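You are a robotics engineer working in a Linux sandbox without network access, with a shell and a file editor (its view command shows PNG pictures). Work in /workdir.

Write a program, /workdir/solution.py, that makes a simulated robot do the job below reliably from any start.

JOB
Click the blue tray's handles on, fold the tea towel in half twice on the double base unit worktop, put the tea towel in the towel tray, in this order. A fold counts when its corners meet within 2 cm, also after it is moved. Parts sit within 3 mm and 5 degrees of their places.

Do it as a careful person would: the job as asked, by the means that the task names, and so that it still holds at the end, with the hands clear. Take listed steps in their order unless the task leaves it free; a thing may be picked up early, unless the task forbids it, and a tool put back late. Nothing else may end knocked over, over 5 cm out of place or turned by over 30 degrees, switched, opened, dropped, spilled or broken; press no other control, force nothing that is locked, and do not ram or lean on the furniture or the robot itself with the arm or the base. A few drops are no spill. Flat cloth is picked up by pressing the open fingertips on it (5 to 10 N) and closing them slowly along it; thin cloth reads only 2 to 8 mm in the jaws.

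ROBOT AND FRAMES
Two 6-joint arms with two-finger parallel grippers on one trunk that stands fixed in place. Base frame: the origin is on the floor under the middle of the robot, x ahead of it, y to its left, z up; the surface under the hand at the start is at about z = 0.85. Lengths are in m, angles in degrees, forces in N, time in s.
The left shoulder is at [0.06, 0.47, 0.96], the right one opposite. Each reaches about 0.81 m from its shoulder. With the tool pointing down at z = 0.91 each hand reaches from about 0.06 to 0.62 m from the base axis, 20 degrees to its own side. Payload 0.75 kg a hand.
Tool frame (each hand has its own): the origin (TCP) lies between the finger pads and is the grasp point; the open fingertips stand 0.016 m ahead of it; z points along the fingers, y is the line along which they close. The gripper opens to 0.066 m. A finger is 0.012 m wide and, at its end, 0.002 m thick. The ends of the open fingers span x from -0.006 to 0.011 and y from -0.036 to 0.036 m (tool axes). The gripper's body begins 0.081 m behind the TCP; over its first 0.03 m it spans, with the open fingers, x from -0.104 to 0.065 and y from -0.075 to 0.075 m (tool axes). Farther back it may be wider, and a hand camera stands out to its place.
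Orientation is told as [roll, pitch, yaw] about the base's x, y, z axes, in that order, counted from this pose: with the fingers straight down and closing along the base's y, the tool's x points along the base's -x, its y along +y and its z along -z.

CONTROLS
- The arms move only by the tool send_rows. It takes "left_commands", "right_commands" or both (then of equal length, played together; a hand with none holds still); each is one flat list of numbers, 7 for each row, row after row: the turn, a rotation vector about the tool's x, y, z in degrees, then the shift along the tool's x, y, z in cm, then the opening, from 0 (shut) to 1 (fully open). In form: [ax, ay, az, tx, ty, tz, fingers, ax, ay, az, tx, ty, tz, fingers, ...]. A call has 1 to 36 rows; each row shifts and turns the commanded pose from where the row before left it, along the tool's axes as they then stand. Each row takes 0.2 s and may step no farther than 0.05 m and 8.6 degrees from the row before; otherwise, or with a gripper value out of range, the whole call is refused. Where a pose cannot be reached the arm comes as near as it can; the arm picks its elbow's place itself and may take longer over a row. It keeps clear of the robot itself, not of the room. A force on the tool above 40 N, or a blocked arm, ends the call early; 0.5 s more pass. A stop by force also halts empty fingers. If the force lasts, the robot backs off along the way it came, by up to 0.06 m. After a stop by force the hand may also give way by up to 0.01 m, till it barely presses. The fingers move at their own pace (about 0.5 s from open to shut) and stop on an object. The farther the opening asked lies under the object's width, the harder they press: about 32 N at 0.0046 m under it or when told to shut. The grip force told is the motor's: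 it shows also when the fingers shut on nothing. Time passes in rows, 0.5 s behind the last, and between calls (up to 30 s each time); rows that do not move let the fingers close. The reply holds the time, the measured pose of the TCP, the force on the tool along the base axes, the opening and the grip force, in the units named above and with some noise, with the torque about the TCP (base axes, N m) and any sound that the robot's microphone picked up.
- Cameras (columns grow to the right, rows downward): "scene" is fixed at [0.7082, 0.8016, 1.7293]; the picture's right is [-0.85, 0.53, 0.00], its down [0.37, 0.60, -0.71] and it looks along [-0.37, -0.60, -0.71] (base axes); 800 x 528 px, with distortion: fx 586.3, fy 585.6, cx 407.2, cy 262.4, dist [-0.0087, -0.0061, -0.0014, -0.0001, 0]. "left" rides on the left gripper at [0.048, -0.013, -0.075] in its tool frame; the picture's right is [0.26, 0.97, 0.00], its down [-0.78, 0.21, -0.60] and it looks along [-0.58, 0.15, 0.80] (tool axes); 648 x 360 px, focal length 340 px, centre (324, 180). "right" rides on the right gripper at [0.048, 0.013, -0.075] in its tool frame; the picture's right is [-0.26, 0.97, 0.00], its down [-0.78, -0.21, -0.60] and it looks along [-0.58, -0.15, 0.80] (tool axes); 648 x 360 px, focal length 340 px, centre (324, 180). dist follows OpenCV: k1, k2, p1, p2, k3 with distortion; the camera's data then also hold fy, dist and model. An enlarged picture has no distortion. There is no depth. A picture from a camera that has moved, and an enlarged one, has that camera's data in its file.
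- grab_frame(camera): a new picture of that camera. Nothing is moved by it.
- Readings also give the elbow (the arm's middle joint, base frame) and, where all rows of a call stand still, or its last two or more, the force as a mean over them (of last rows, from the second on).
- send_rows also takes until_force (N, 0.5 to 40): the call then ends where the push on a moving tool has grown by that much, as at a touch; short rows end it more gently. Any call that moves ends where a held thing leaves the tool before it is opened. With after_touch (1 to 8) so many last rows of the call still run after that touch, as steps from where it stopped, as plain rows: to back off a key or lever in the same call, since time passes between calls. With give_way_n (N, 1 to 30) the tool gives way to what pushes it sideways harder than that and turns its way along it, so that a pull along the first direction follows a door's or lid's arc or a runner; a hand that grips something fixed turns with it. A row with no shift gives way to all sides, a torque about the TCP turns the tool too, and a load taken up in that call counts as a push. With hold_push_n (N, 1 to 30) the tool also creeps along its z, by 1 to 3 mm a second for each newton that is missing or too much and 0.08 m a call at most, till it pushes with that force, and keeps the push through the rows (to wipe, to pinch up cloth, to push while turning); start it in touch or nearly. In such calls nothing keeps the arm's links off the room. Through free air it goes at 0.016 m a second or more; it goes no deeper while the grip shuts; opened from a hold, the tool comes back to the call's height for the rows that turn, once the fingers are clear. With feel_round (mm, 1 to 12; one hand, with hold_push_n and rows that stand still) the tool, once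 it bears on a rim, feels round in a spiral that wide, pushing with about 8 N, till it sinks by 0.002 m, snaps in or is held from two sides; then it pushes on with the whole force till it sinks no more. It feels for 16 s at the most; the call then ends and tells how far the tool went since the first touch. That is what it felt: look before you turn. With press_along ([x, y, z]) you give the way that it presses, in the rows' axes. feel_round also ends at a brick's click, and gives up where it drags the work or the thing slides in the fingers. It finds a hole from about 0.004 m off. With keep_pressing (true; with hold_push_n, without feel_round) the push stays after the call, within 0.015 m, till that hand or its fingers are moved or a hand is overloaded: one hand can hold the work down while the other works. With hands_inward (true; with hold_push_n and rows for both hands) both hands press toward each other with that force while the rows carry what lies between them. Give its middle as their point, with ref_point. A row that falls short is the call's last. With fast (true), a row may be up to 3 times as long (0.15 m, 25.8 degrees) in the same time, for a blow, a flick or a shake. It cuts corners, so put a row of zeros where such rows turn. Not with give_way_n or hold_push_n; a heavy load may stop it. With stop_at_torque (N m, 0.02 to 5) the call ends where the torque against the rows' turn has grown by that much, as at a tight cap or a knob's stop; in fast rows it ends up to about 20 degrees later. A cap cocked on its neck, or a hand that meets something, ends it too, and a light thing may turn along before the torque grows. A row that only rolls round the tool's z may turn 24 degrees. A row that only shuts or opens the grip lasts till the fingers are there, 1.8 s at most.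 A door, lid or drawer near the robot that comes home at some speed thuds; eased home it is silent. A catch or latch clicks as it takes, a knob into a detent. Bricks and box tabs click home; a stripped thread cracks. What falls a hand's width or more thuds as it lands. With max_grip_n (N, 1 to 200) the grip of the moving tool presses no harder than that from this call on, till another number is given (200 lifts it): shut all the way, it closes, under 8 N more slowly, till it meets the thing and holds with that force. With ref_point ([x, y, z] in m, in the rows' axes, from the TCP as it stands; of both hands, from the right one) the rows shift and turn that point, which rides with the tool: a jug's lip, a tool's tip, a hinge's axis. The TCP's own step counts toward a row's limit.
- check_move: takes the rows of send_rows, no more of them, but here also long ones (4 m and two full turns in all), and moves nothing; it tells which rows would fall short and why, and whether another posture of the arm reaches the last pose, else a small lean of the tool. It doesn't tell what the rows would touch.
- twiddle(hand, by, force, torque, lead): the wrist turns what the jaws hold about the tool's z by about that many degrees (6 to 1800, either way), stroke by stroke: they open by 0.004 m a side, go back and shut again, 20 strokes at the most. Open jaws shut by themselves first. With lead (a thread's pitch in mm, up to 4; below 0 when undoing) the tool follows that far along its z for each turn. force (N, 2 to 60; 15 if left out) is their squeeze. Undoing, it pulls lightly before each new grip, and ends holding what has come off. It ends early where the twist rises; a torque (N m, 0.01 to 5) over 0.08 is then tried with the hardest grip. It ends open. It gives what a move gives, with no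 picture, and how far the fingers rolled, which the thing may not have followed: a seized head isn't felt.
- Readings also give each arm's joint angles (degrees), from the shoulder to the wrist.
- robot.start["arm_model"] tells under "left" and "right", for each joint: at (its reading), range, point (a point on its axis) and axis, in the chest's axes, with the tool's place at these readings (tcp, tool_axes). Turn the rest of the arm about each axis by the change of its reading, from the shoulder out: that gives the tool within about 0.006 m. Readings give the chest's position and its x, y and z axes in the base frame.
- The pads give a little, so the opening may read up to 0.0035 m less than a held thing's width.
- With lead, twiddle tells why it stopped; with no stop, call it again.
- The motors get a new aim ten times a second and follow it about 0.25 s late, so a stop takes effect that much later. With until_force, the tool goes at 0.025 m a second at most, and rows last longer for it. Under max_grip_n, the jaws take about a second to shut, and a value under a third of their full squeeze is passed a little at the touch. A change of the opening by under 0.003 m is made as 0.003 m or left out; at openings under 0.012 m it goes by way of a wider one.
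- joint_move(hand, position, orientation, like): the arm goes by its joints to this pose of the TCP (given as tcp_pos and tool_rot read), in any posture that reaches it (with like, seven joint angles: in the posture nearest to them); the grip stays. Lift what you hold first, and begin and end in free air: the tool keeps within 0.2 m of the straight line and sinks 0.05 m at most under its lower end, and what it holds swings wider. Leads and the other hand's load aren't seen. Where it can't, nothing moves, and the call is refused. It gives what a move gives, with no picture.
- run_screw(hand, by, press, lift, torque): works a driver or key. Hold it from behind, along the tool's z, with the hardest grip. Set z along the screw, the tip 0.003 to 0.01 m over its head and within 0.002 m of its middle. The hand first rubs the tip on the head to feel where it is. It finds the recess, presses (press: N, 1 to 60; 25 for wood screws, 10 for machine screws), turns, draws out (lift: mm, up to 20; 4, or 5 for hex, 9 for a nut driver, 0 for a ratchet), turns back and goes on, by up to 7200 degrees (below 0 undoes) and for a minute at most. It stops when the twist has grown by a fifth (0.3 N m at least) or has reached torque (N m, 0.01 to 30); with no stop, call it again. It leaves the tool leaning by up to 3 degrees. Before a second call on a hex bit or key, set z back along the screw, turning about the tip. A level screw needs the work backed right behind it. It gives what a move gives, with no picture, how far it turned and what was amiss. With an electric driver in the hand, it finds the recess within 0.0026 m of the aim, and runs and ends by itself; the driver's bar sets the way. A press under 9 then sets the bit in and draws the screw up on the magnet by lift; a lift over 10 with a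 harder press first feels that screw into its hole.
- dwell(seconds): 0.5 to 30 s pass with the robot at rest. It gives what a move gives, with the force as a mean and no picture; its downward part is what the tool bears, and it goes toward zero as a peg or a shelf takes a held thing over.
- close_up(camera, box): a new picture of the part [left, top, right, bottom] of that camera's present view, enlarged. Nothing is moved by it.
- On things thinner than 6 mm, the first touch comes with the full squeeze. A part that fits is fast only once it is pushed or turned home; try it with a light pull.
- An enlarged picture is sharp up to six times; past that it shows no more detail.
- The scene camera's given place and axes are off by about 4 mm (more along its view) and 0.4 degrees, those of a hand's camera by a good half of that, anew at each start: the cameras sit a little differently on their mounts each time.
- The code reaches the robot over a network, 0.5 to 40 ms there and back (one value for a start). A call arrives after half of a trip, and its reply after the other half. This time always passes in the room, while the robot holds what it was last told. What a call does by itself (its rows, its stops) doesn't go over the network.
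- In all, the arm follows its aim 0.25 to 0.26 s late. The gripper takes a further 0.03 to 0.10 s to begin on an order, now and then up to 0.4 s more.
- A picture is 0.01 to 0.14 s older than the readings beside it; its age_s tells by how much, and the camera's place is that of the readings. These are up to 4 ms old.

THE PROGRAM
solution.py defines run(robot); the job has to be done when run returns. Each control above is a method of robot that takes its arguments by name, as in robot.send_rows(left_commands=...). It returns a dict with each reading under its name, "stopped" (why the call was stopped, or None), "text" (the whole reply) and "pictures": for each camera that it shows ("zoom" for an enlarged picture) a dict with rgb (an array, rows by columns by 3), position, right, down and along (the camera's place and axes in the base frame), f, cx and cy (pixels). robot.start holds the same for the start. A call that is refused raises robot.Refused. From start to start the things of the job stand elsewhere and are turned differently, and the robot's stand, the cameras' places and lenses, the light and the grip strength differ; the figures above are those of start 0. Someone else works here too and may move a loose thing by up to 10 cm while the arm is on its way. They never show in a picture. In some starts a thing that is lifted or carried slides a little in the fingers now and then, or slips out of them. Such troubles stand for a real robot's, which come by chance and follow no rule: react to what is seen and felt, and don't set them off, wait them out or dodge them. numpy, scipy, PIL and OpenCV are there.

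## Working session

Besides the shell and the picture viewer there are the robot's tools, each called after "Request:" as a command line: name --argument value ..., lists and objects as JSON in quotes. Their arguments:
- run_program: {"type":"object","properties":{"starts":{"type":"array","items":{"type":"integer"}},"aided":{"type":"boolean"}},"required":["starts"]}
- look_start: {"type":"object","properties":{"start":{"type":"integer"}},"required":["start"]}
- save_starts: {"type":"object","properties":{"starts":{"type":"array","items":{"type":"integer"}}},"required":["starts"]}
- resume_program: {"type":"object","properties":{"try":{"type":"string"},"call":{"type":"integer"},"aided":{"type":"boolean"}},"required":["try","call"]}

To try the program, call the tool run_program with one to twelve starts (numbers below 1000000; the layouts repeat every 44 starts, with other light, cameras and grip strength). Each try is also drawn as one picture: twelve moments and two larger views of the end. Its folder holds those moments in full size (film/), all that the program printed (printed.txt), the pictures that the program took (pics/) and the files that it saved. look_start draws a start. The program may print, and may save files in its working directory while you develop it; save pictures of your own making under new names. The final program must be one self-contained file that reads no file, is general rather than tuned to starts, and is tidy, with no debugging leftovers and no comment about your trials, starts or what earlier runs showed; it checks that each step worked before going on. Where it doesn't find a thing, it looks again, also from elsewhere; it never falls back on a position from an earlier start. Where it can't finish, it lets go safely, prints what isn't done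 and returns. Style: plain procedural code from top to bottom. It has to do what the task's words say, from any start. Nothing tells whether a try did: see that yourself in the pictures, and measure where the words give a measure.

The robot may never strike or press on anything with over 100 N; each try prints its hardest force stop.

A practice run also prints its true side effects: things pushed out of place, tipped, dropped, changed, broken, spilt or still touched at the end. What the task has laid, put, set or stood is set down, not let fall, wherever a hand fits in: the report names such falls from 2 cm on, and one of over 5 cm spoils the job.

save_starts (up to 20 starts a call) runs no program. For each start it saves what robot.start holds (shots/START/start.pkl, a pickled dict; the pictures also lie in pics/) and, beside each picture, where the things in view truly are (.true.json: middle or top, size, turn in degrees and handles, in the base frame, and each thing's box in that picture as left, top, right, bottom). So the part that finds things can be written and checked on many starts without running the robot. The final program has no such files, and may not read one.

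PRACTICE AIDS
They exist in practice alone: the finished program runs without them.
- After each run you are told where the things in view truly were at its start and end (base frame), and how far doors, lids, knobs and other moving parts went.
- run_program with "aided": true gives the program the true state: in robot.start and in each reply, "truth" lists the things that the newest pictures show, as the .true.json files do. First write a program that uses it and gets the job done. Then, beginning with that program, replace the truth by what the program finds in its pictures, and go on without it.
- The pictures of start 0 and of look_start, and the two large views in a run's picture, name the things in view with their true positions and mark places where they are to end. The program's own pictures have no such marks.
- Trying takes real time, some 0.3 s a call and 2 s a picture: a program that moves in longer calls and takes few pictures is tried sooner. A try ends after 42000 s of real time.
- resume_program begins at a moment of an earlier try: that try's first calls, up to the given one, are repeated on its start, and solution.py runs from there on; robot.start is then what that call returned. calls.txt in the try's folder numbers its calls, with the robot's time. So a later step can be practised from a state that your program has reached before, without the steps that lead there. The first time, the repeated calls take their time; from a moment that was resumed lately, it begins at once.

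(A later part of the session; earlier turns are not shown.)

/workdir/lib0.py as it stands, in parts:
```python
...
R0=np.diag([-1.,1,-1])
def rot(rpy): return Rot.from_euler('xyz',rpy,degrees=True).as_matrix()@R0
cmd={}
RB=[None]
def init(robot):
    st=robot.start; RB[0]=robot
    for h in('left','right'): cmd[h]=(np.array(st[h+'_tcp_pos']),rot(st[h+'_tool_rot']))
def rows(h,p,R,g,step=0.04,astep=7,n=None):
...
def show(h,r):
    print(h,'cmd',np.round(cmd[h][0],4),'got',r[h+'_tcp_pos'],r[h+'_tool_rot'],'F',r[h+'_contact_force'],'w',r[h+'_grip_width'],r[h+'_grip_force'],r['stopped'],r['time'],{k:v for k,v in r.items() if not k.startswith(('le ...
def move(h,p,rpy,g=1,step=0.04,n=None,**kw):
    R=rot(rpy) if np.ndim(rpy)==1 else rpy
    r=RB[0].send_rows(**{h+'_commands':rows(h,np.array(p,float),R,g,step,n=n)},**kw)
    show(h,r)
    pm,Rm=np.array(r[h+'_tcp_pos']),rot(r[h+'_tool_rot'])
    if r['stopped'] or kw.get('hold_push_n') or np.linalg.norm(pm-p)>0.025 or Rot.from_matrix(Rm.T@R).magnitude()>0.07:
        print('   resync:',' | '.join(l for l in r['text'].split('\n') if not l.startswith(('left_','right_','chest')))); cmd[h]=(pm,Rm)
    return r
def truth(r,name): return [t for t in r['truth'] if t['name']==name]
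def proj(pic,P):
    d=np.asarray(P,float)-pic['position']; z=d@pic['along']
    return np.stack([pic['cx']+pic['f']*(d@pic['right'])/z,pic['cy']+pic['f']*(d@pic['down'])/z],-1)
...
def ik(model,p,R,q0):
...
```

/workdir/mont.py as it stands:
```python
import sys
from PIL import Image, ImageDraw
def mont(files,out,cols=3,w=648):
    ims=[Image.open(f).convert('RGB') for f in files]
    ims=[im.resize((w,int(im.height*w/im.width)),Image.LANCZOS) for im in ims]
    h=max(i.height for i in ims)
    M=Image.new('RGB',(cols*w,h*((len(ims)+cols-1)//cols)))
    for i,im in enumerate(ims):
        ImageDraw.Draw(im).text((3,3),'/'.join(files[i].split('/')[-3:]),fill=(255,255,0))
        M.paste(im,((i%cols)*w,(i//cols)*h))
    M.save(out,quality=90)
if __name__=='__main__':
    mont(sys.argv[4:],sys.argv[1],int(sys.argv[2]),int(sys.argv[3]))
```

View /workdir/v/a.png

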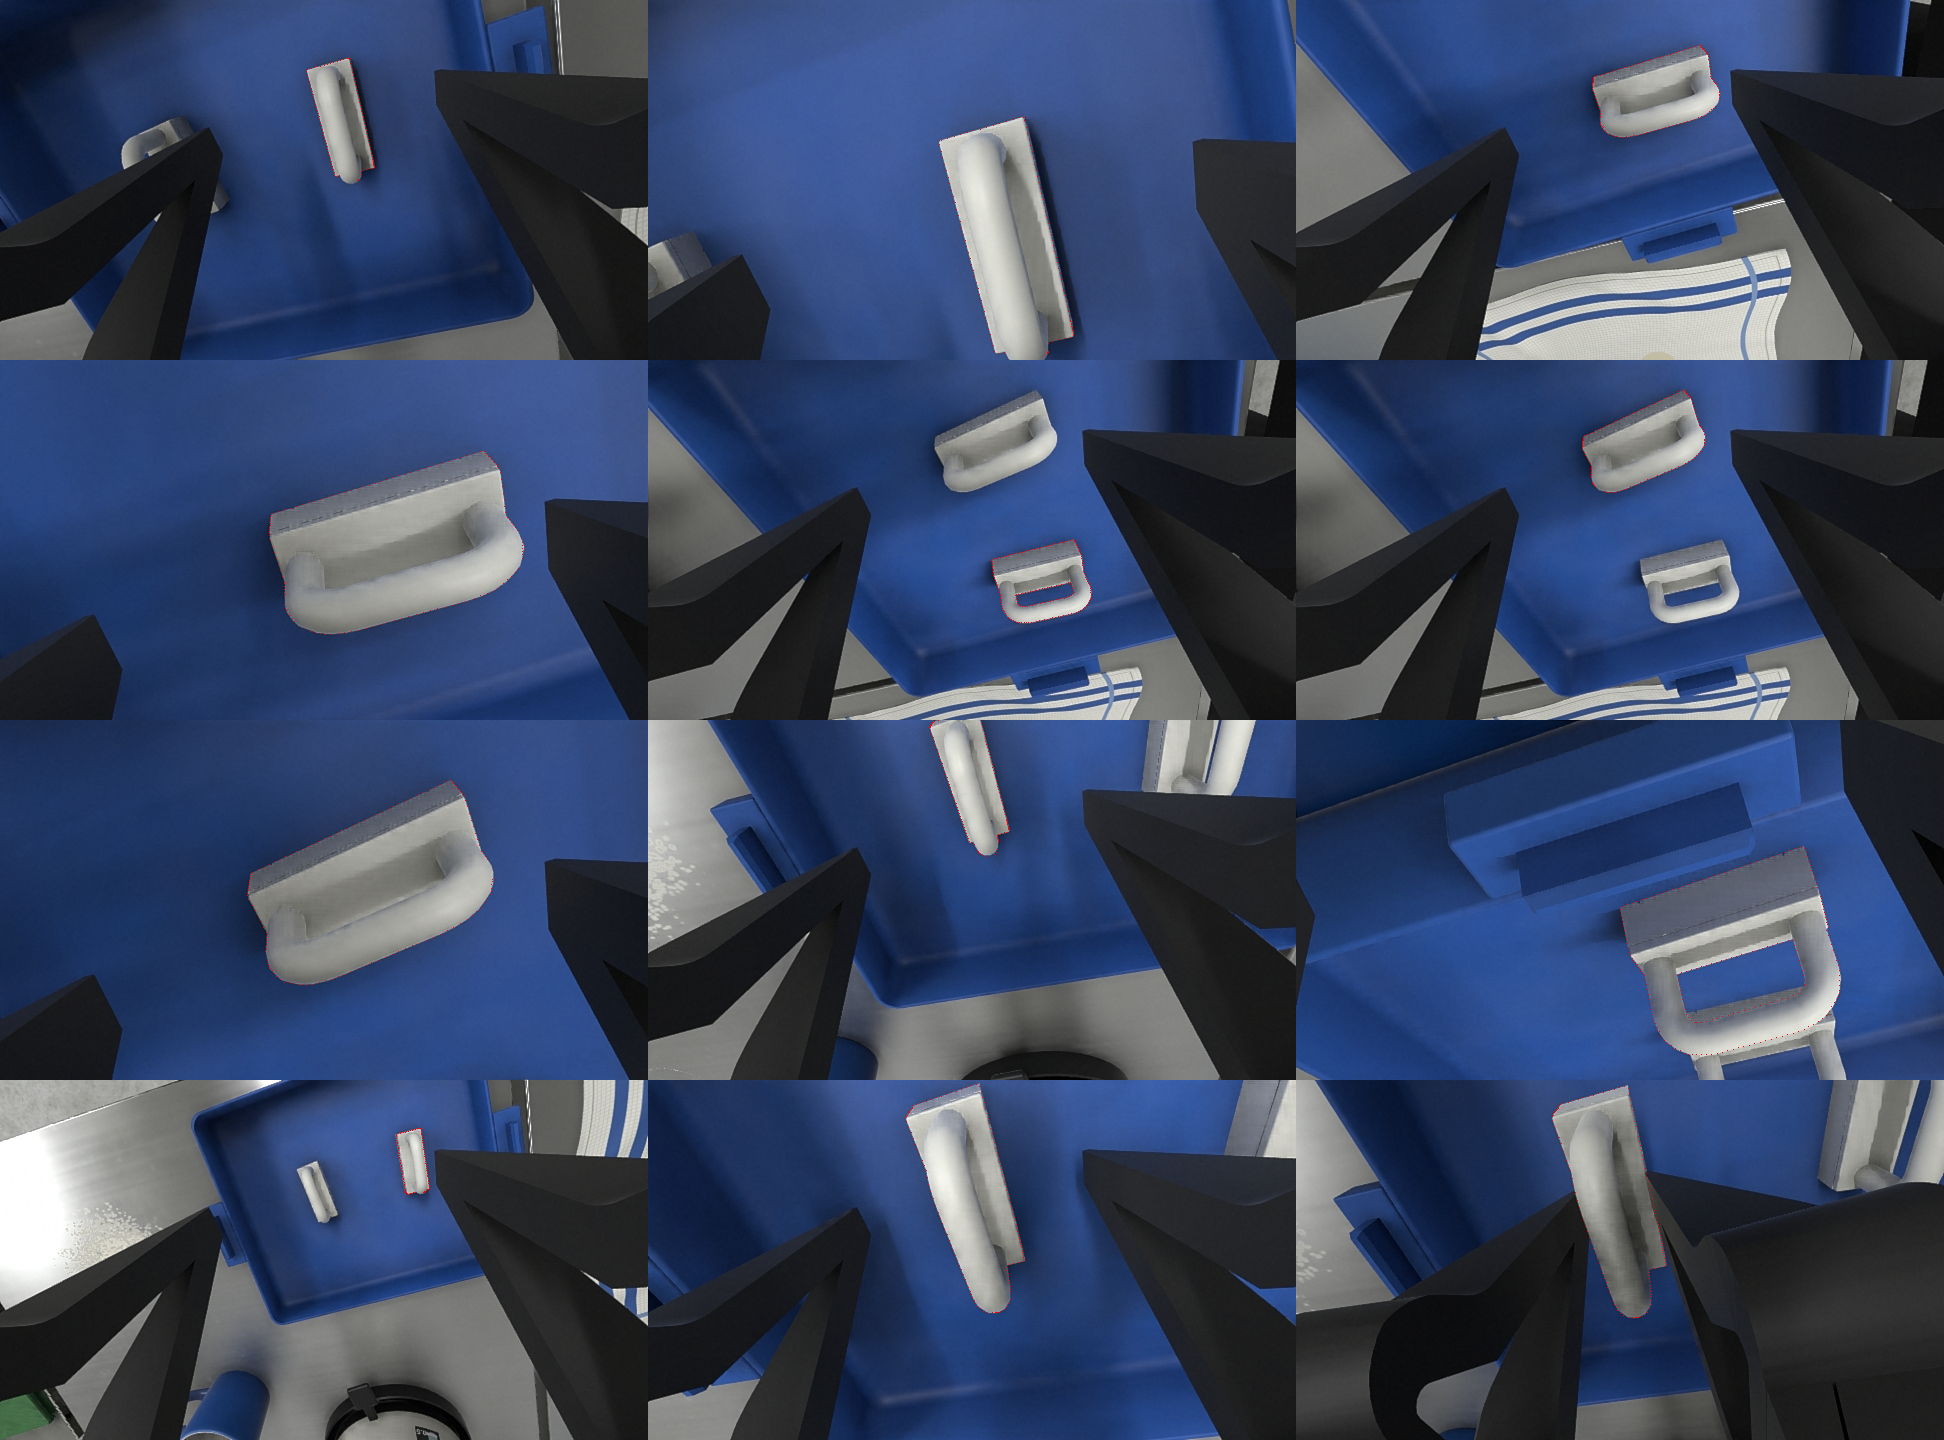

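```bash
cd /workdir; cat >> lib0.py <<'E'
def lean(yaw,az,tilt):
    """fingers close across yaw; tool tilted by tilt about its own y"""
    return Rot.from_euler('z',yaw,degrees=True).as_matrix()@Rot.from_euler('y',-tilt,degrees=True).as_matrix()@R0
def tcp(tip,R): return np.array(tip)-R@np.array([0.0025,0,0.016])
def path2(pl,pr,gl,gr,**kw):
    a={}
    if pl: a['left_commands']=sum([rows('left',p,R,gl,n=1) for p,R in pl],[])
    if pr: a['right_commands']=sum([rows('right',p,R,gr,n=1) for p,R in pr],[])
    r=RB[0].send_rows(**a,**kw)
    if pl: show('left',r)
    if pr: show('right',r)
    return r
def snap(P,w=330):
    r=RB[0].close_up(camera='scene',box=[int(x) for x in (lambda u,v:[u-w/2,v-w*.33,u+w/2,v+w*.33])(*proj(RB[0].start['pictures']['scene'],P))])
    t=truth(r,'tea towel')
    print('   towel',{k:v for k,v in t[0].items() if k not in('name','corners')} if t else None)
    return t[0] if t else None
def pinch(h,tip,R,g0=0.6,f=6):
    move(h,tcp(tip+[0,0,0.05],R),R,g0)
    move(h,tcp(tip+[0,0,0.008],R),R,g0,step=0.02)
    p=cmd[h][0]
    r=RB[0].send_rows(**{h+'_commands':[0,0,0,0,0,0,g0]*5},hold_push_n=f);show(h,r)
    r=RB[0].send_rows(**{h+'_commands':sum([[0,0,0,0,0,0,float(g)] for g in list(np.linspace(g0,0,10))+[0,0]],[])},hold_push_n=f);show(h,r)
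    print(r['text'].split('\n')[-4:])
    cmd[h]=(np.array(r[h+'_tcp_pos']),rot(r[h+'_tool_rot']))
    RB[0].grab_frame(camera=h)
E
cat > exp.py <<'E'
def run(robot):
    init(robot); st=robot.start
    NL,NR,FR,FL=np.array(truth(st,'tea towel')[0]['own_corners'])
    C=(NL+FR)/2
    ey=(FL-FR)/np.linalg.norm(FL-FR); ex=(FL-NL)/np.linalg.norm(FL-NL)
    gl=FL-0.030*ey-0.012*ex; gr=FR+0.030*ey-0.012*ex
    gl[2]=gr[2]=0.851
    RL=lean(0,0,15); RR=lean(15,0,30)
    for h,g,R in(('left',gl,RL),('right',gr,RR)):
        print(h,ik(st['arm_model'][h],tcp(g,R),R,st[h+'_joint angles']))
    move('left',tcp(gl+[-0.05,-0.03,0.18],RL),RL,0.6)
    move('right',tcp(gr+[-0.05,0,0.18],RR),RR,0.6)
    pinch('left',gl,RL); pinch('right',gr,RR)
    snap(C)
    el=NL-0.030*ey+0.012*ex; er=NR+0.030*ey+0.012*ex
    def at(a,b,s):
        p=a+(b-a)*s; p[2]=0.856+0.135*min(1,(1-abs(2*s-1))*1.2); return p
    for s0,s1 in((0,0.25),(0.25,0.5),(0.5,0.75),(0.75,1.0)):
        ss=np.linspace(s0,s1,7)[1:]
        path2([(tcp(at(gl,el,s),lean(0,0,15+20*s)),lean(0,0,15+20*s)) for s in ss],[(tcp(at(gr,er,s),lean(15-15*s,0,30+5*s)),lean(15-15*s,0,30+5*s)) for s in ss],0,0)
        snap(C)
    robot.grab_frame(camera='left');robot.grab_frame(camera='right')
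    path2([cmd['left']]*4,[cmd['right']]*4,0.5,0.5)
    snap(C)
    path2([(cmd['left'][0]+[-0.005*i,0,0.02*i],cmd['left'][1]) for i in range(1,9)],[(cmd['right'][0]+[-0.005*i,0,0.02*i],cmd['right'][1]) for i in range(1,9)],0.5,0.5)
    snap(C)
E
cat lib0.py exp.py > solution.py
```

```text
(no output)
```

Request:
run_program --starts '[0]' --aided true

```text
start 0: the program ran to its end; ended at 51 s after 27 calls; force stops 0; side effects: none; picture: runs/007_start0/film.png
truly, at the start (base frame, m): towel tray middle [0.385, -0.274, 0.876], turned -87.0 degrees; tray handle middle [0.372, -0.219, 0.877], turned -91.0 degrees; tray handle middle [0.377, -0.309, 0.877], turned -83.0 degrees; tea towel middle [0.467, 0.098, 0.851], its own corners [[0.305, 0.292, 0.855], [0.31, -0.071, 0.854], [0.611, -0.084, 0.852], [0.606, 0.28, 0.851]], 100% lying open; double base unit worktop top [0.598, 0.235, 0.85], turned -90.0 degrees; cloth tray top [0.385, -0.274, 0.854], turned -87.0 degrees; kettle switch middle [0.6, -0.319, 0.888], turned to 0.0 degrees (shut 0.0, open 14.0); mug middle [0.59, -0.49, 0.897], turned -120.0 degrees; kettle lid middle [0.709, -0.303, 1.065], turned to -0.0 degrees (shut 0.0, open 82.0); electric kettle middle [0.699, -0.33, 0.964], turned -110.0 degrees; kettle base middle [0.71, -0.3, 0.861], turned -110.0 degrees; tumbler middle [0.62, -0.65, 0.896], turned -90.0 degrees
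truly, at the end (base frame, m): towel tray middle [0.385, -0.274, 0.876], turned -87.0 degrees; tray handle middle [0.372, -0.219, 0.877], turned -91.0 degrees; tray handle middle [0.377, -0.309, 0.877], turned -83.0 degrees; tea towel middle [0.365, 0.115, 0.854], its own corners [[0.304, 0.296, 0.853], [0.348, -0.067, 0.853], [0.36, -0.05, 0.854], [0.319, 0.294, 0.863]], 46% lying open; double base unit worktop top [0.598, 0.235, 0.85], turned -90.0 degrees; cloth tray top [0.385, -0.274, 0.854], turned -87.0 degrees; steel mixing bowl middle [0.43, 0.44, 0.912], turned -90.0 degrees; kettle switch middle [0.6, -0.319, 0.888], turned to 0.0 degrees (shut 0.0, open 14.0)
truly, parts that move: kettle switch turns from 0 (shut) to 14 (open) degrees: 0 at the start, 0 to 0 on the way, 0 at the end; kettle lid turns from 0 (shut) to 82 (open) degrees: -0 at the start, -0 to -0 on the way, -0 at the end; food waste caddy lid turns from 0 (shut) to 108 (open) degrees: -0 at the start, -0 to -0 on the way, -0 at the end; food waste caddy handle turns from -94 (shut) to 94 (open) degrees: -94 at the start, -94 to -94 on the way, -94 at the end; left double base unit door turns from 0 (shut) to 108 (open) degrees: 0 at the start, 0 to 0 on the way, 0 at the end
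 got [0.521, -0.0501, 0.9234] [-1.8, -28.3, 12.2] F [7.0, 8.8, -0.8] w 0.002 15.0 None 36.5 {}
   towel {'centre': [0.463, 0.102, 0.871], 'top_z': 0.935, 'own_corners': [[0.316, 0.284, 0.855], [0.345, -0.079, 0.854], [0.551, -0.059, 0.887], [0.53, 0.263, 0.906]], 'lies_open': 0.7}
left cmd [0.4514 0.256  1.0066] got [0.4484, 0.2519, 0.9937] [0.3, -23.3, -0.4] F [5.0, -5.8, 0.4] w 0.0023 11.0 None 38.3 {}
right cmd [ 0.4537 -0.0483  1.0058] got [0.4538, -0.046, 0.9829] [-2.2, -29.7, 8.6] F [6.2, 10.0, 0.8] w 0.002 15.4 None 38.3 {}
   towel {'centre': [0.428, 0.107, 0.899], 'top_z': 0.994, 'own_corners': [[0.308, 0.286, 0.855], [0.35, -0.075, 0.854], [0.484, -0.055, 0.946], [0.465, 0.266, 0.964]], 'lies_open': 0.49}
left cmd [0.3808 0.2588 0.9521] got [0.3779, 0.2559, 0.9454] [0.4, -28.7, -0.4] F [4.0, -6.4, -1.4] w 0.0025 10.9 None 40.3 {}
right cmd [ 0.384  -0.0449  0.9517] got [0.3829, -0.0437, 0.9349] [-2.4, -31.7, 5.2] F [4.0, 10.1, 1.1] w 0.002 15.1 None 40.3 {}
   towel {'centre': [0.392, 0.108, 0.875], 'top_z': 0.947, 'own_corners': [[0.306, 0.287, 0.855], [0.352, -0.074, 0.854], [0.414, -0.052, 0.899], [0.398, 0.269, 0.917]], 'lies_open': 0.38}
left cmd [0.3103 0.2615 0.8705] got [0.309, 0.2578, 0.8726] [-0.6, -34.6, 0.1] F [1.0, -1.7, 3.3] w 0.0023 11.2 None 42.1 {}
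right cmd [ 0.3144 -0.0415  0.8705] got [0.3162, -0.0411, 0.8731] [-0.6, -34.5, 0.1] F [0.9, 2.2, 5.3] w 0.002 15.4 None 42.1 {}
   towel {'centre': [0.366, 0.108, 0.854], 'top_z': 0.876, 'own_corners': [[0.304, 0.286, 0.855], [0.349, -0.074, 0.854], [0.355, -0.055, 0.854], [0.324, 0.274, 0.861]], 'lies_open': 0.44}
left cmd [0.3103 0.2615 0.8705] got [0.3087, 0.2577, 0.8723] [-0.4, -34.5, -0.4] F [0.8, 0.5, 0.3] w 0.0335 0.0 None 48.8 {}
right cmd [ 0.3144 -0.0415  0.8705] got [0.3169, -0.0422, 0.8736] [-0.8, -34.9, -0.2] F [-0.5, 0.2, 9.0] w 0.0328 0.0 None 48.8 {}
   towel {'centre': [0.366, 0.114, 0.854], 'top_z': 0.869, 'own_corners': [[0.305, 0.294, 0.851], [0.347, -0.065, 0.853], [0.36, -0.044, 0.857], [0.318, 0.292, 0.861]], 'lies_open': 0.45}
left cmd [0.2703 0.2615 1.0305] got [0.2693, 0.2646, 1.0227] [1.2, -34.0, -0.2] F [-0.3, 0.8, -3.7] w 0.0335 0.1 None 51.0 {}
right cmd [ 0.2744 -0.0415  1.0305] got [0.279, -0.0423, 1.0117] [-3.6, -33.6, 0.7] F [0.2, 0.1, -2.9] w 0.0329 0.0 None 51.0 {}
   towel {'centre': [0.365, 0.115, 0.854], 'top_z': 0.869, 'own_corners': [[0.304, 0.296, 0.853], [0.348, -0.067, 0.853], [0.36, -0.05, 0.854], [0.319, 0.294, 0.863]], 'lies_open': 0.46}
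```

```bash
cd /workdir; head -c 5000 runs/007_start0/printed.txt; cd runs/007_start0/pics; ls *.png | tr '\n' ' '; python3 ../../../mont.py /workdir/v/a.jpg 3 648 $(ls *.png | tail -n +4 | head -12)
```

```text
left (array([24.52611415, 41.00936834,  0.        , 65.90511023, -7.13155585,
       59.61503673, 27.36517406]), np.float64(3.046581204035727e-06))
right (array([ 41.71331025,  58.1190674 ,   0.        ,  37.36043429,
       -15.3164134 ,  58.20893704,  31.71919252]), np.float64(1.5580985801014394e-05))
left cmd [0.5427 0.2205 1.0471] got [0.54, 0.2234, 1.0449] [-0.6, -14.0, 0.4] F [-7.2, 3.9, -3.4] w 0.04 0.1 None 2.2 {}
right cmd [ 0.543  -0.055   1.0461] got [0.5409, -0.0599, 1.0402] [-1.0, -28.7, 15.0] F [-3.8, -4.1, -1.4] w 0.04 0.1 None 4.6 {}
left cmd [0.5927 0.2505 0.9171] got [0.5892, 0.2481, 0.919] [-1.0, -14.7, 0.3] F [-0.2, -0.1, 0.9] w 0.04 0.0 None 5.9 {}
left cmd [0.5927 0.2505 0.8751] got [0.5913, 0.2469, 0.8804] [-1.0, -14.7, -0.2] F [2.2, -0.4, 1.7] w 0.04 0.2 None 7.1 {}
left cmd [0.5927 0.2505 0.8751] got [0.594, 0.2461, 0.8691] [-1.0, -14.9, -0.3] F [-4.1, 2.0, 6.5] w 0.04 0.2 None 8.6 {}
left cmd [0.5927 0.2505 0.8751] got [0.5994, 0.248, 0.8687] [-1.2, -15.7, 0.3] F [-1.4, 0.5, 8.2] w 0.0023 10.5 None 17.0 {}
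['right_elbow: [0.2531, -0.276, 1.097]', "left joints allow a turn about the tool's z of: [200.0, -140.0]", 'chest position: [-0.0002, 0.0, 0.9599]', 'chest axes: [[1.0, 0.0, 0.0002], [0.0, 1.0, 0.0001], [-0.0002, -0.0001, 1.0]]']
right cmd [ 0.593  -0.055   0.9161] got [0.5899, -0.0596, 0.9135] [-1.0, -29.2, 15.3] F [-9.6, -7.7, -1.3] w 0.04 0.1 None 18.4 {}
right cmd [ 0.593  -0.055   0.8741] got [0.5928, -0.0557, 0.8766] [-0.5, -29.9, 15.4] F [0.6, 0.3, 2.9] w 0.04 0.0 None 19.5 {}
right cmd [ 0.593  -0.055   0.8741] got [0.5987, -0.0519, 0.8732] [-0.1, -30.7, 15.0] F [-8.3, -6.2, 5.7] w 0.04 0.1 None 21.1 {}
right cmd [ 0.593  -0.055   0.8741] got [0.6041, -0.0488, 0.8738] [0.6, -31.8, 15.3] F [5.0, 5.5, 8.6] w 0.002 15.3 None 34.6 {}
['right_elbow: [0.278, -0.277, 1.0531]', "right joints allow a turn about the tool's z of: [140.0, -200.0]", 'chest position: [-0.0003, 0.0, 0.9599]', 'chest axes: [[1.0, 0.0, 0.0003], [0.0, 1.0, 0.0], [-0.0003, 0.0, 1.0]]']
   towel {'centre': [0.495, 0.102, 0.852], 'top_z': 0.866, 'own_corners': [[0.321, 0.282, 0.855], [0.358, -0.081, 0.854], [0.639, -0.062, 0.854], [0.612, 0.266, 0.851]], 'lies_open': 0.95}
left cmd [0.522  0.2532 0.9529] got [0.5172, 0.2486, 0.937] [0.6, -18.1, -0.7] F [7.2, -5.7, -0.6] w 0.0025 11.0 None 36.5 {}
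right cmd [ 0.5233 -0.0517  0.952 ] got [0.521, -0.0501, 0.9234] [-1.8, -28.3, 12.2] F [7.0, 8.8, -0.8] w 0.002 15.0 None 36.5 {}
   towel {'centre': [0.463, 0.102, 0.871], 'top_z': 0.935, 'own_corners': [[0.316, 0.284, 0.855], [0.345, -0.079, 0.854], [0.551, -0.059, 0.887], [0.53, 0.263, 0.906]], 'lies_open': 0.7}
left cmd [0.4514 0.256  1.0066] got [0.4484, 0.2519, 0.9937] [0.3, -23.3, -0.4] F [5.0, -5.8, 0.4] w 0.0023 11.0 None 38.3 {}
right cmd [ 0.4537 -0.0483  1.0058] got [0.4538, -0.046, 0.9829] [-2.2, -29.7, 8.6] F [6.2, 10.0, 0.8] w 0.002 15.4 None 38.3 {}
   towel {'centre': [0.428, 0.107, 0.899], 'top_z': 0.994, 'own_corners': [[0.308, 0.286, 0.855], [0.35, -0.075, 0.854], [0.484, -0.055, 0.946], [0.465, 0.266, 0.964]], 'lies_open': 0.49}
left cmd [0.3808 0.2588 0.9521] got [0.3779, 0.2559, 0.9454] [0.4, -28.7, -0.4] F [4.0, -6.4, -1.4] w 0.0025 10.9 None 40.3 {}
right cmd [ 0.384  -0.0449  0.9517] got [0.3829, -0.0437, 0.9349] [-2.4, -31.7, 5.2] F [4.0, 10.1, 1.1] w 0.002 15.1 None 40.3 {}
   towel {'centre': [0.392, 0.108, 0.875], 'top_z': 0.947, 'own_corners': [[0.306, 0.287, 0.855], [0.352, -0.074, 0.854], [0.414, -0.052, 0.899], [0.398, 0.269, 0.917]], 'lies_open': 0.38}
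left cmd [0.3103 0.2615 0.8705] got [0.309, 0.2578, 0.8726] [-0.6, -34.6, 0.1] F [1.0, -1.7, 3.3] w 0.0023 11.2 None 42.1 {}
right cmd [ 0.3144 -0.0415  0.8705] got [0.3162, -0.0411, 0.8731] [-0.6, -34.5, 0.1] F [0.9, 2.2, 5.3] w 0.002 15.4 None 42.1 {}
   towel {'centre': [0.366, 0.108, 0.854], 'top_z': 0.876, 'own_corners': [[0.304, 0.286, 0.855], [0.349, -0.074, 0.854], [0.355, -0.055, 0.854], [0.324, 0.274, 0.861]], 'lies_open': 0.44}
left cmd [0.3103 0.2615 0.8705] got [0.3087, 0.2577, 0.8723] [-0.4, -34.5, -0.4] F [0.8, 0.5, 0.3] w 0.0335 0.0 None 48.8 {}
right cmd [ 0.3144 -0.0415  0.8705] got [0.3169, -0.0422, 0.8736] [-0.8, -34.9, -0.2] F [-0.5, 0.2, 9.0] w 0.0328 0.0 None 48.8 {}
   towel {'centre': [0.366, 0.114, 0.854], 'top_z': 0.869, 'own_corners': [[0.305, 0.294, 0.851], [0.347, -0.065, 0.853], [0.36, -0.044, 0.857], [0.318, 0.292, 0.861]], 'lies_open': 0.45}
left cmd [0.2703 0.2615 1.0305] got [0.2693, 0.2646, 1.0227] [1.2, -34.0, -0.2] F [-0.3, 0.8, -3.7] w 0.0335 0.1 None 51.0 {}
right cmd [ 0.2744 -0.0415  1.0305] got [0.279, -0.0423, 1.0117] [-3.6, -33.6, 0.7] F [0.2, 0.1, -2.9] w 0.0329 0.0 None 51.0 {}
   towel {'centre': [0.365, 0.115, 0.854], 'top_z': 0.869, 'own_corners': [[0.304, 0.296, 0.853], [0.348, -0.067, 0.853], [0.36, -0.05, 0.854], [0.319, 0.294, 0.863]], 'lies_open': 0.46}
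000_left.png 000_right.png 000_scene.png 009_left.png 015_right.png 016_zoom.png 018_zoom.png 020_zoom.png 023_zoom.png 025_zoom.png 026_left.png 027_right.png 030_zoom.png 032_zoom.png 
```

View /workdir/v/a.jpg

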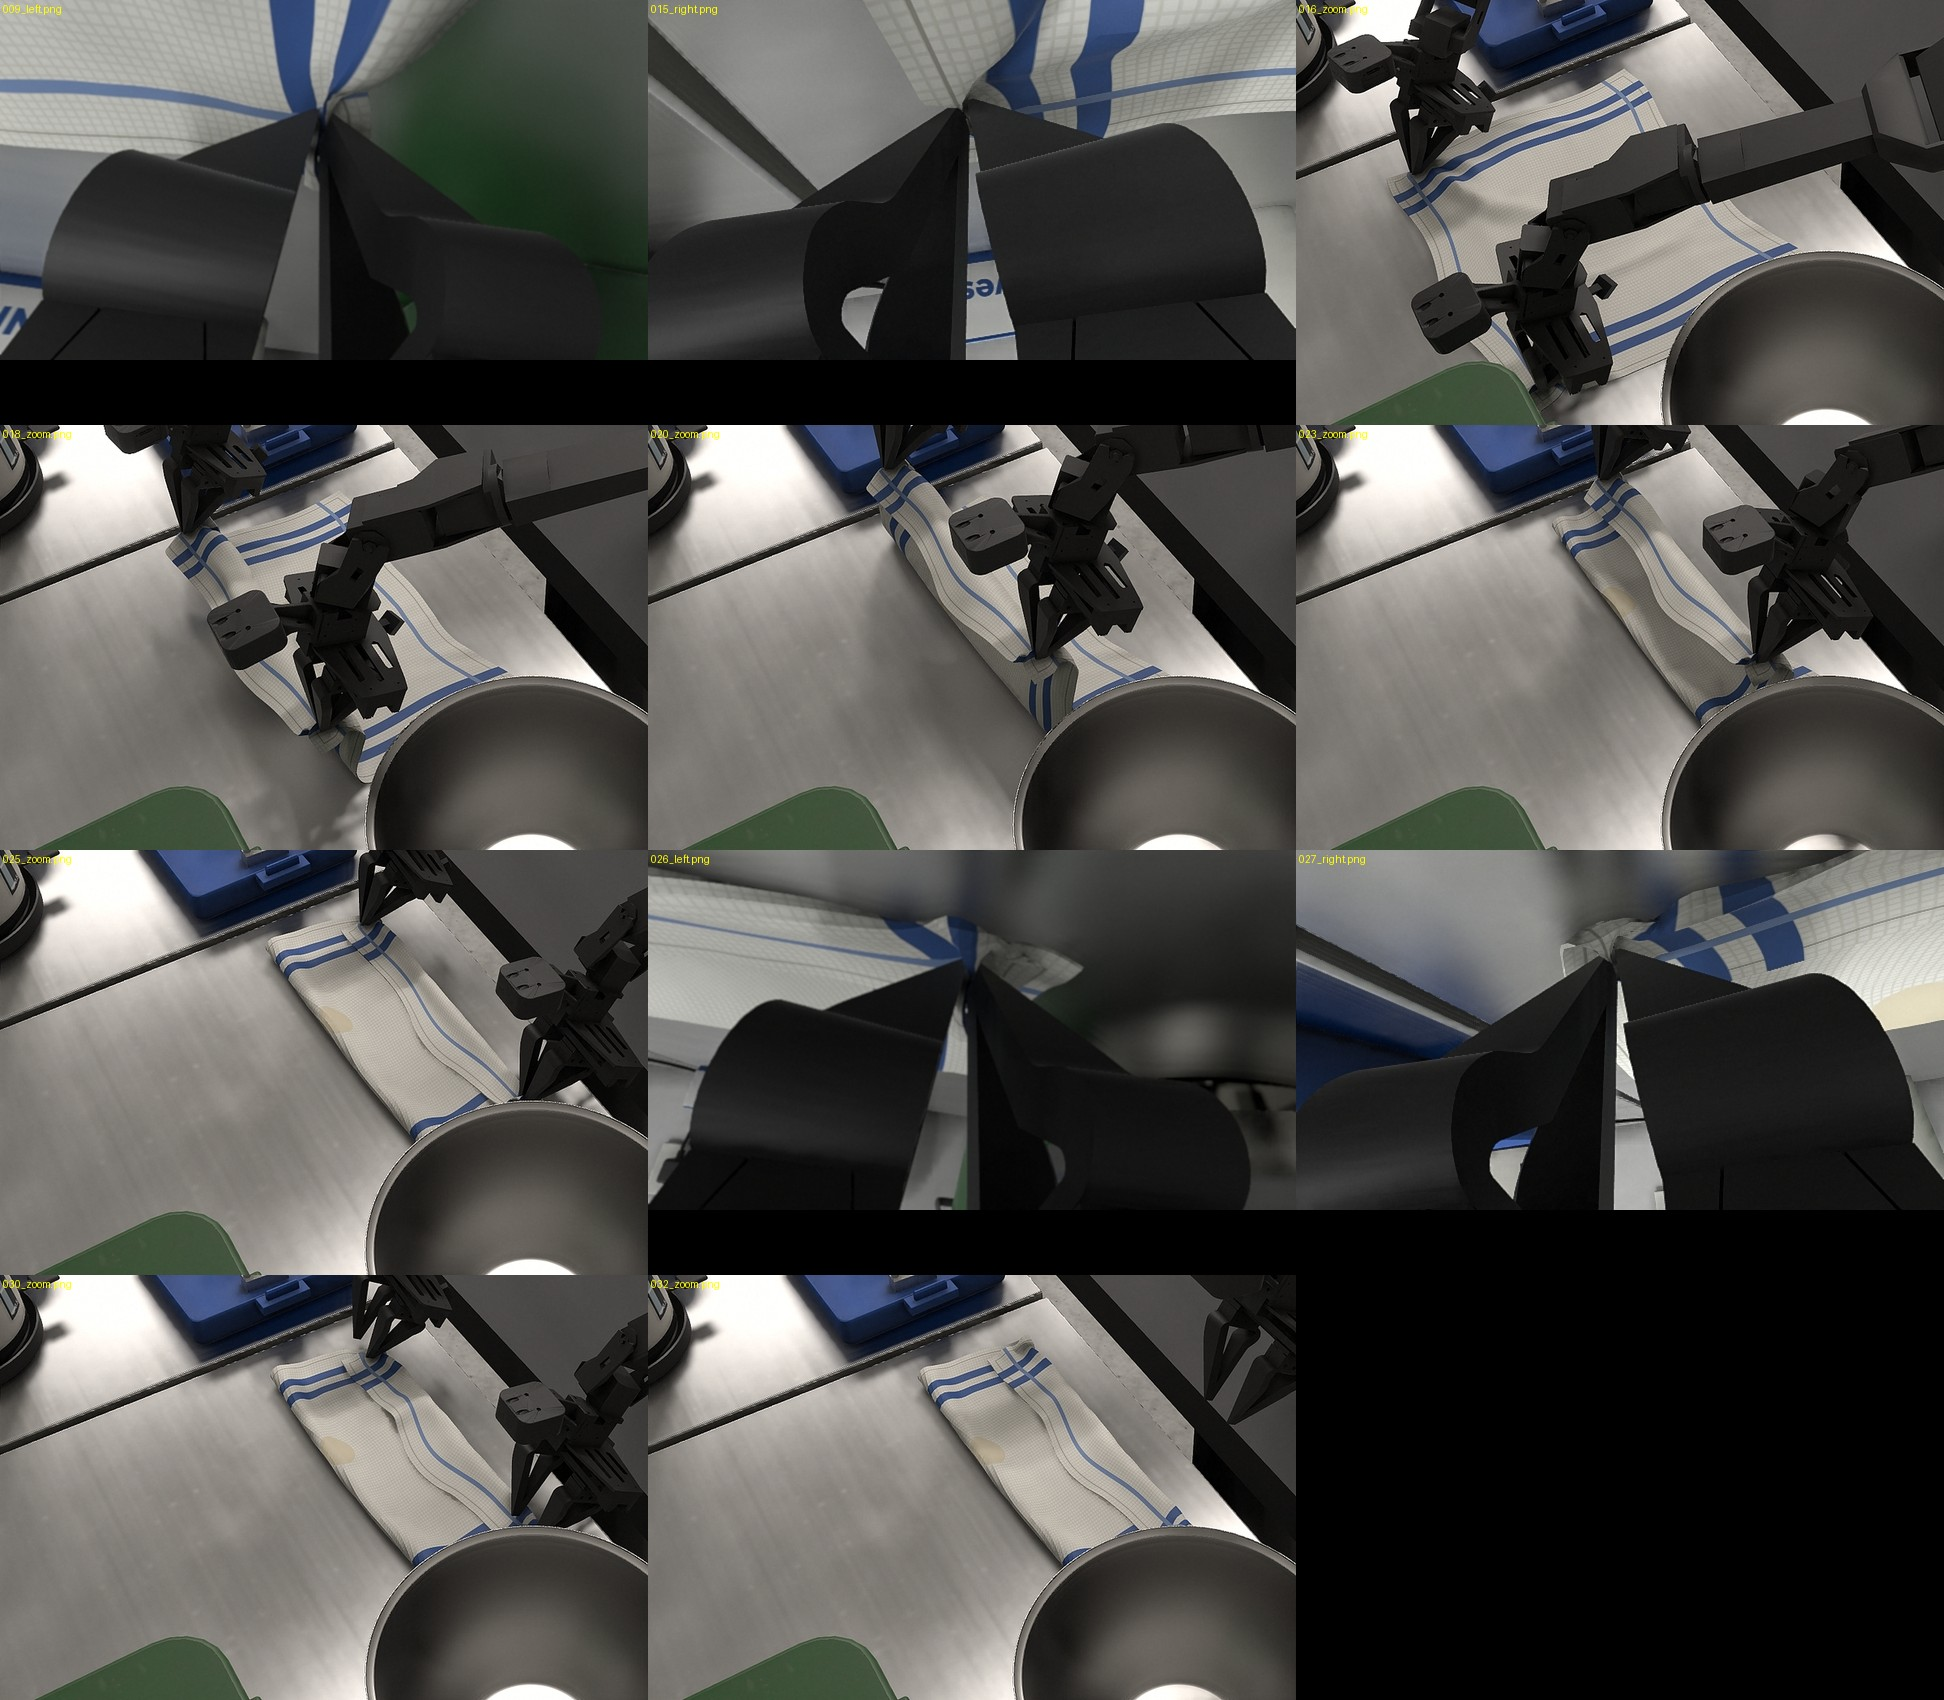

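```bash
cd /workdir; ls -la --time-style=full-iso runs/007_start0 runs/007_start0/pics | head -30; cat runs/007_start0/calls.txt | tr '\n' ';'; ls -la --time-style=full-iso solution.py
```

```text
runs/007_start0:
total 1272
drwxr-xr-x 4 agent agent    4096 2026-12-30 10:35:20.089434830 +0000 .
drwxr-xr-x 6 agent agent    4096 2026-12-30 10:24:46.473411672 +0000 ..
-rw-r--r-- 1 agent agent     523 1970-01-01 00:00:00.000000000 +0000 calls.txt
drwxr-xr-x 2 agent agent    4096 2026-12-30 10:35:20.073434830 +0000 film
-rw-r--r-- 1 agent agent 1261707 1970-01-01 00:00:00.000000000 +0000 film.png
drwxr-xr-x 2 agent agent    4096 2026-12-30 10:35:03.500280990 +0000 pics
-rw-r--r-- 1 agent agent    4872 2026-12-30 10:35:03.517434224 +0000 printed.txt
-rw-r--r-- 1 agent agent    5728 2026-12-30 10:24:46.478336668 +0000 solution.py

runs/007_start0/pics:
total 6048
drwxr-xr-x 2 agent agent   4096 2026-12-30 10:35:03.500280990 +0000 .
drwxr-xr-x 4 agent agent   4096 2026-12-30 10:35:20.089434830 +0000 ..
-rw-r--r-- 1 agent agent    195 1970-01-01 00:00:00.000000000 +0000 000_left.json
-rw-r--r-- 1 agent agent 257555 1970-01-01 00:00:00.000000000 +0000 000_left.png
-rw-r--r-- 1 agent agent    199 1970-01-01 00:00:00.000000000 +0000 000_right.json
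-rw-r--r-- 1 agent agent 294685 1970-01-01 00:00:00.000000000 +0000 000_right.png
-rw-r--r-- 1 agent agent    279 1970-01-01 00:00:00.000000000 +0000 000_scene.json
-rw-r--r-- 1 agent agent 605299 1970-01-01 00:00:00.000000000 +0000 000_scene.png
-rw-r--r-- 1 agent agent    199 1970-01-01 00:00:00.000000000 +0000 009_left.json
-rw-r--r-- 1 agent agent 238368 1970-01-01 00:00:00.000000000 +0000 009_left.png
-rw-r--r-- 1 agent agent    198 1970-01-01 00:00:00.000000000 +0000 015_right.json
-rw-r--r-- 1 agent agent 270385 1970-01-01 00:00:00.000000000 +0000 015_right.png
-rw-r--r-- 1 agent agent    199 1970-01-01 00:00:00.000000000 +0000 016_zoom.json
-rw-r--r-- 1 agent agent 601174 1970-01-01 00:00:00.000000000 +0000 016_zoom.png
-rw-r--r-- 1 agent agent    199 1970-01-01 00:00:00.000000000 +0000 018_zoom.json
-rw-r--r-- 1 agent agent 564200 1970-01-01 00:00:00.000000000 +0000 018_zoom.png
-rw-r--r-- 1 agent agent    199 1970-01-01 00:00:00.000000000 +0000 020_zoom.json
1 2.2 s send_rows;2 4.6 s send_rows;3 5.9 s send_rows;4 7.1 s send_rows;5 8.6 s send_rows;6 17.0 s send_rows;7 17.0 s grab_frame;8 18.4 s send_rows;9 19.5 s send_rows;10 21.1 s send_rows;11 34.6 s send_rows;12 34.6 s grab_frame;13 34.7 s close_up;14 36.5 s send_rows;15 36.5 s close_up;16 38.3 s send_rows;17 38.3 s close_up;18 40.3 s send_rows;19 40.3 s close_up;20 42.1 s send_rows;21 42.1 s close_up;22 42.2 s grab_frame;23 42.2 s grab_frame;24 48.8 s send_rows;25 48.9 s close_up;26 51.0 s send_rows;27 51.1 s close_up;-rw-r--r-- 1 agent agent 5728 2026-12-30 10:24:13.981410484 +0000 solution.py
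```

View /workdir/runs/007_start0/pics/032_zoom.png

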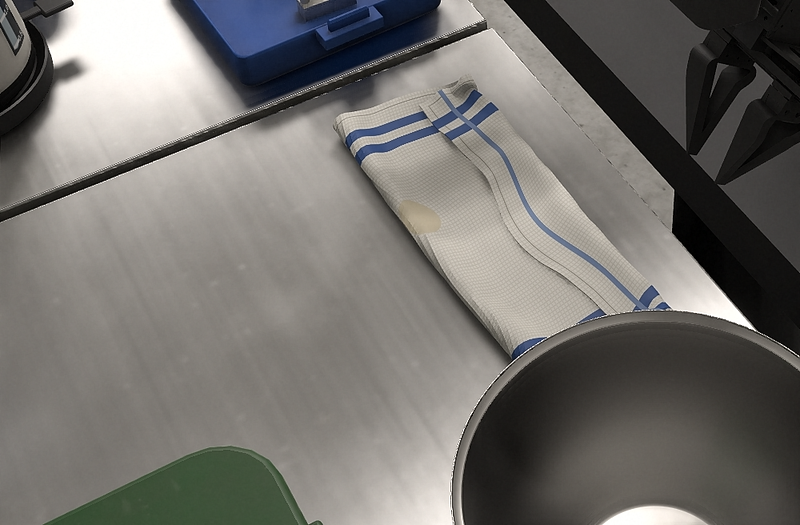

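```bash
cd /workdir; cat >> lib0.py <<'E'
import os,re
def variant():
    m=re.search(r'start(\d+)',os.getcwd()); print('cwd',os.getcwd(),os.listdir('.'))
    return int(m.group(1))//44 if m else None
def tcp(tip,R): return np.array(tip)-R@np.array([0.005,0,0.016])
def meas(r,h): return np.array(r[h+'_tcp_pos']),rot(r[h+'_tool_rot'])
def both(tg,g,step=0.04,n=None,**kw):
    if n is None:
        n=1
        for h,(p,R) in tg.items():
            n=max(n,int(np.ceil(np.linalg.norm(p-cmd[h][0])/step)),int(np.ceil(np.degrees(Rot.from_matrix(cmd[h][1].T@R).magnitude())/7)))
    r=RB[0].send_rows(**{h+'_commands':rows(h,p,R,g,n=n) for h,(p,R) in tg.items()},**kw)
    for h in tg: show(h,r)
    return r
def pinch2(tg,w=0.03,f=7,anchor=None):
    g0=w/0.066
    r=both({h:(tcp(t+[0,0,0.03],R),R) for h,(t,R) in tg.items()},g0)
    off={h:(tcp(t+[0,0,0.03],R)-meas(r,h)[0])*[1,1,0] for h,(t,R) in tg.items()}
    r=both({h:(tcp(t+[0,0,0.0],R)+off[h]*0.7,R) for h,(t,R) in tg.items()},g0,step=0.012)
    k=int(w/0.005);a={}
    for h,(t,R) in tg.items():
        dy=0.002 if anchor is None else anchor[h]*w/2/k*100
        a[h+'_commands']=[0,0,0,0,0,0,g0]*4+sum([[0,0,0,0,float(dy),0,float(g)] for g in np.linspace(g0,0,k+1)[1:]],[])+[0,0,0,0,0,0,0]*2
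    kw={}
    h,(t,R)=list(tg.items())[0]
    try: r=RB[0].send_rows(**a,hold_push_n=f,press_along=[float(x) for x in R.T@[0,0,-1]])
    except RB[0].Refused as e:
        print('refused',e)
        try: r=RB[0].send_rows(**a,hold_push_n=f)
        except RB[0].Refused as e:
            print('refused',e)
            for k_,v in a.items(): r=RB[0].send_rows(**{k_:v},hold_push_n=f)
    for h in tg: show(h,r); cmd[h]=meas(r,h)
    print(' | '.join(l for l in r['text'].split('\n') if not l.startswith(('left_','right_','chest'))))
    return r
E
cat > exp.py <<'E'
def run(robot):
    init(robot); st=robot.start; v=variant()
    if v is None: v=0 if abs(st['pictures']['scene']['position'][0]-0.7082)<1e-3 else 1
    print('variant',v)
    NL,NR,FR,FL=np.array(truth(st,'tea towel')[0]['own_corners'])
    C=(NL+FR)/2
    ey=(FL-FR)/np.linalg.norm(FL-FR); ex=np.cross(ey,[0,0,1])
    if v==0:
        gl=C+0.135*ey; gr=C-0.14*ey; gl[2]=gr[2]=0.851
        RL=lean(-90,0,-15); RR=lean(90,0,20)
        both({'left':(tcp(gl+[0,-0.02,0.16],RL),RL),'right':(tcp(gr+[0,0,0.16],RR),RR)},0.45)
        pinch2({'left':(gl,RL),'right':(gr,RR)})
        robot.grab_frame(camera='left');robot.grab_frame(camera='right')
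        snap(C)
        gl[1]-=0.01;gr[1]-=0.01
        def go(dx,z,n): return both({'left':(tcp(gl+[dx,0,z],RL),RL),'right':(tcp(gr+[dx,0,z],RR),RR)},0,n=n)
        go(0.03,0.18,8); snap(C)
        pts=[(0.03-0.17*s,0.17*(1-s)+0.012) for s in np.linspace(0,1,11)[1:]]
        path2([(tcp(gl+[dx,0,z],RL),RL) for dx,z in pts],[(tcp(gr+[dx,0,z],RR),RR) for dx,z in pts],0,0)
        snap(C)
        path2([(cmd['left'][0]+[-0.003*i,0,0.001*i*i],RL) for i in range(1,12)],[(cmd['right'][0]+[-0.003*i,0,0.001*i*i],RR) for i in range(1,12)],0.45,0.45)
    else:
        gl=FL-0.025*ey-0.008*ex; gr=FR+0.025*ey-0.008*ex
        gl[2]=gr[2]=0.851
        RL=lean(0,0,15); RR=lean(10,0,32)
        both({'left':(tcp(gl+[-0.05,-0.03,0.16],RL),RL),'right':(tcp(gr+[-0.05,0,0.16],RR),RR)},0.45)
        pinch2({'left':(gl,RL),'right':(gr,RR)},anchor={'left':-1,'right':1})
        robot.grab_frame(camera='left');robot.grab_frame(camera='right')
        snap(C)
        gl-=0.015*ey;gr+=0.015*ey
        el=NL-0.040*ey; er=NR+0.040*ey
        def at(a,b,s):
            p=a+(b-a)*s; p[2]=0.858+0.13*min(1,(1-abs(2*s-1))*1.2); return p
        ss=np.linspace(0,1,17)[1:]
        path2([(tcp(at(gl,el,s),lean(0,0,15+25*s)),lean(0,0,15+25*s)) for s in ss],[(tcp(at(gr,er,s),lean(10-10*s,0,32+8*s)),lean(10-10*s,0,32+8*s)) for s in ss],0,0)
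        snap(C)
        path2([(cmd['left'][0]+[-0.003*i,0,0.001*i*i],cmd['left'][1]) for i in range(1,12)],[(cmd['right'][0]+[-0.003*i,0,0.001*i*i],cmd['right'][1]) for i in range(1,12)],0.45,0.45)
    snap(C)
    robot.grab_frame(camera='left');robot.grab_frame(camera='right')
E
cat lib0.py exp.py > solution.py
```

```text
(no output)
```

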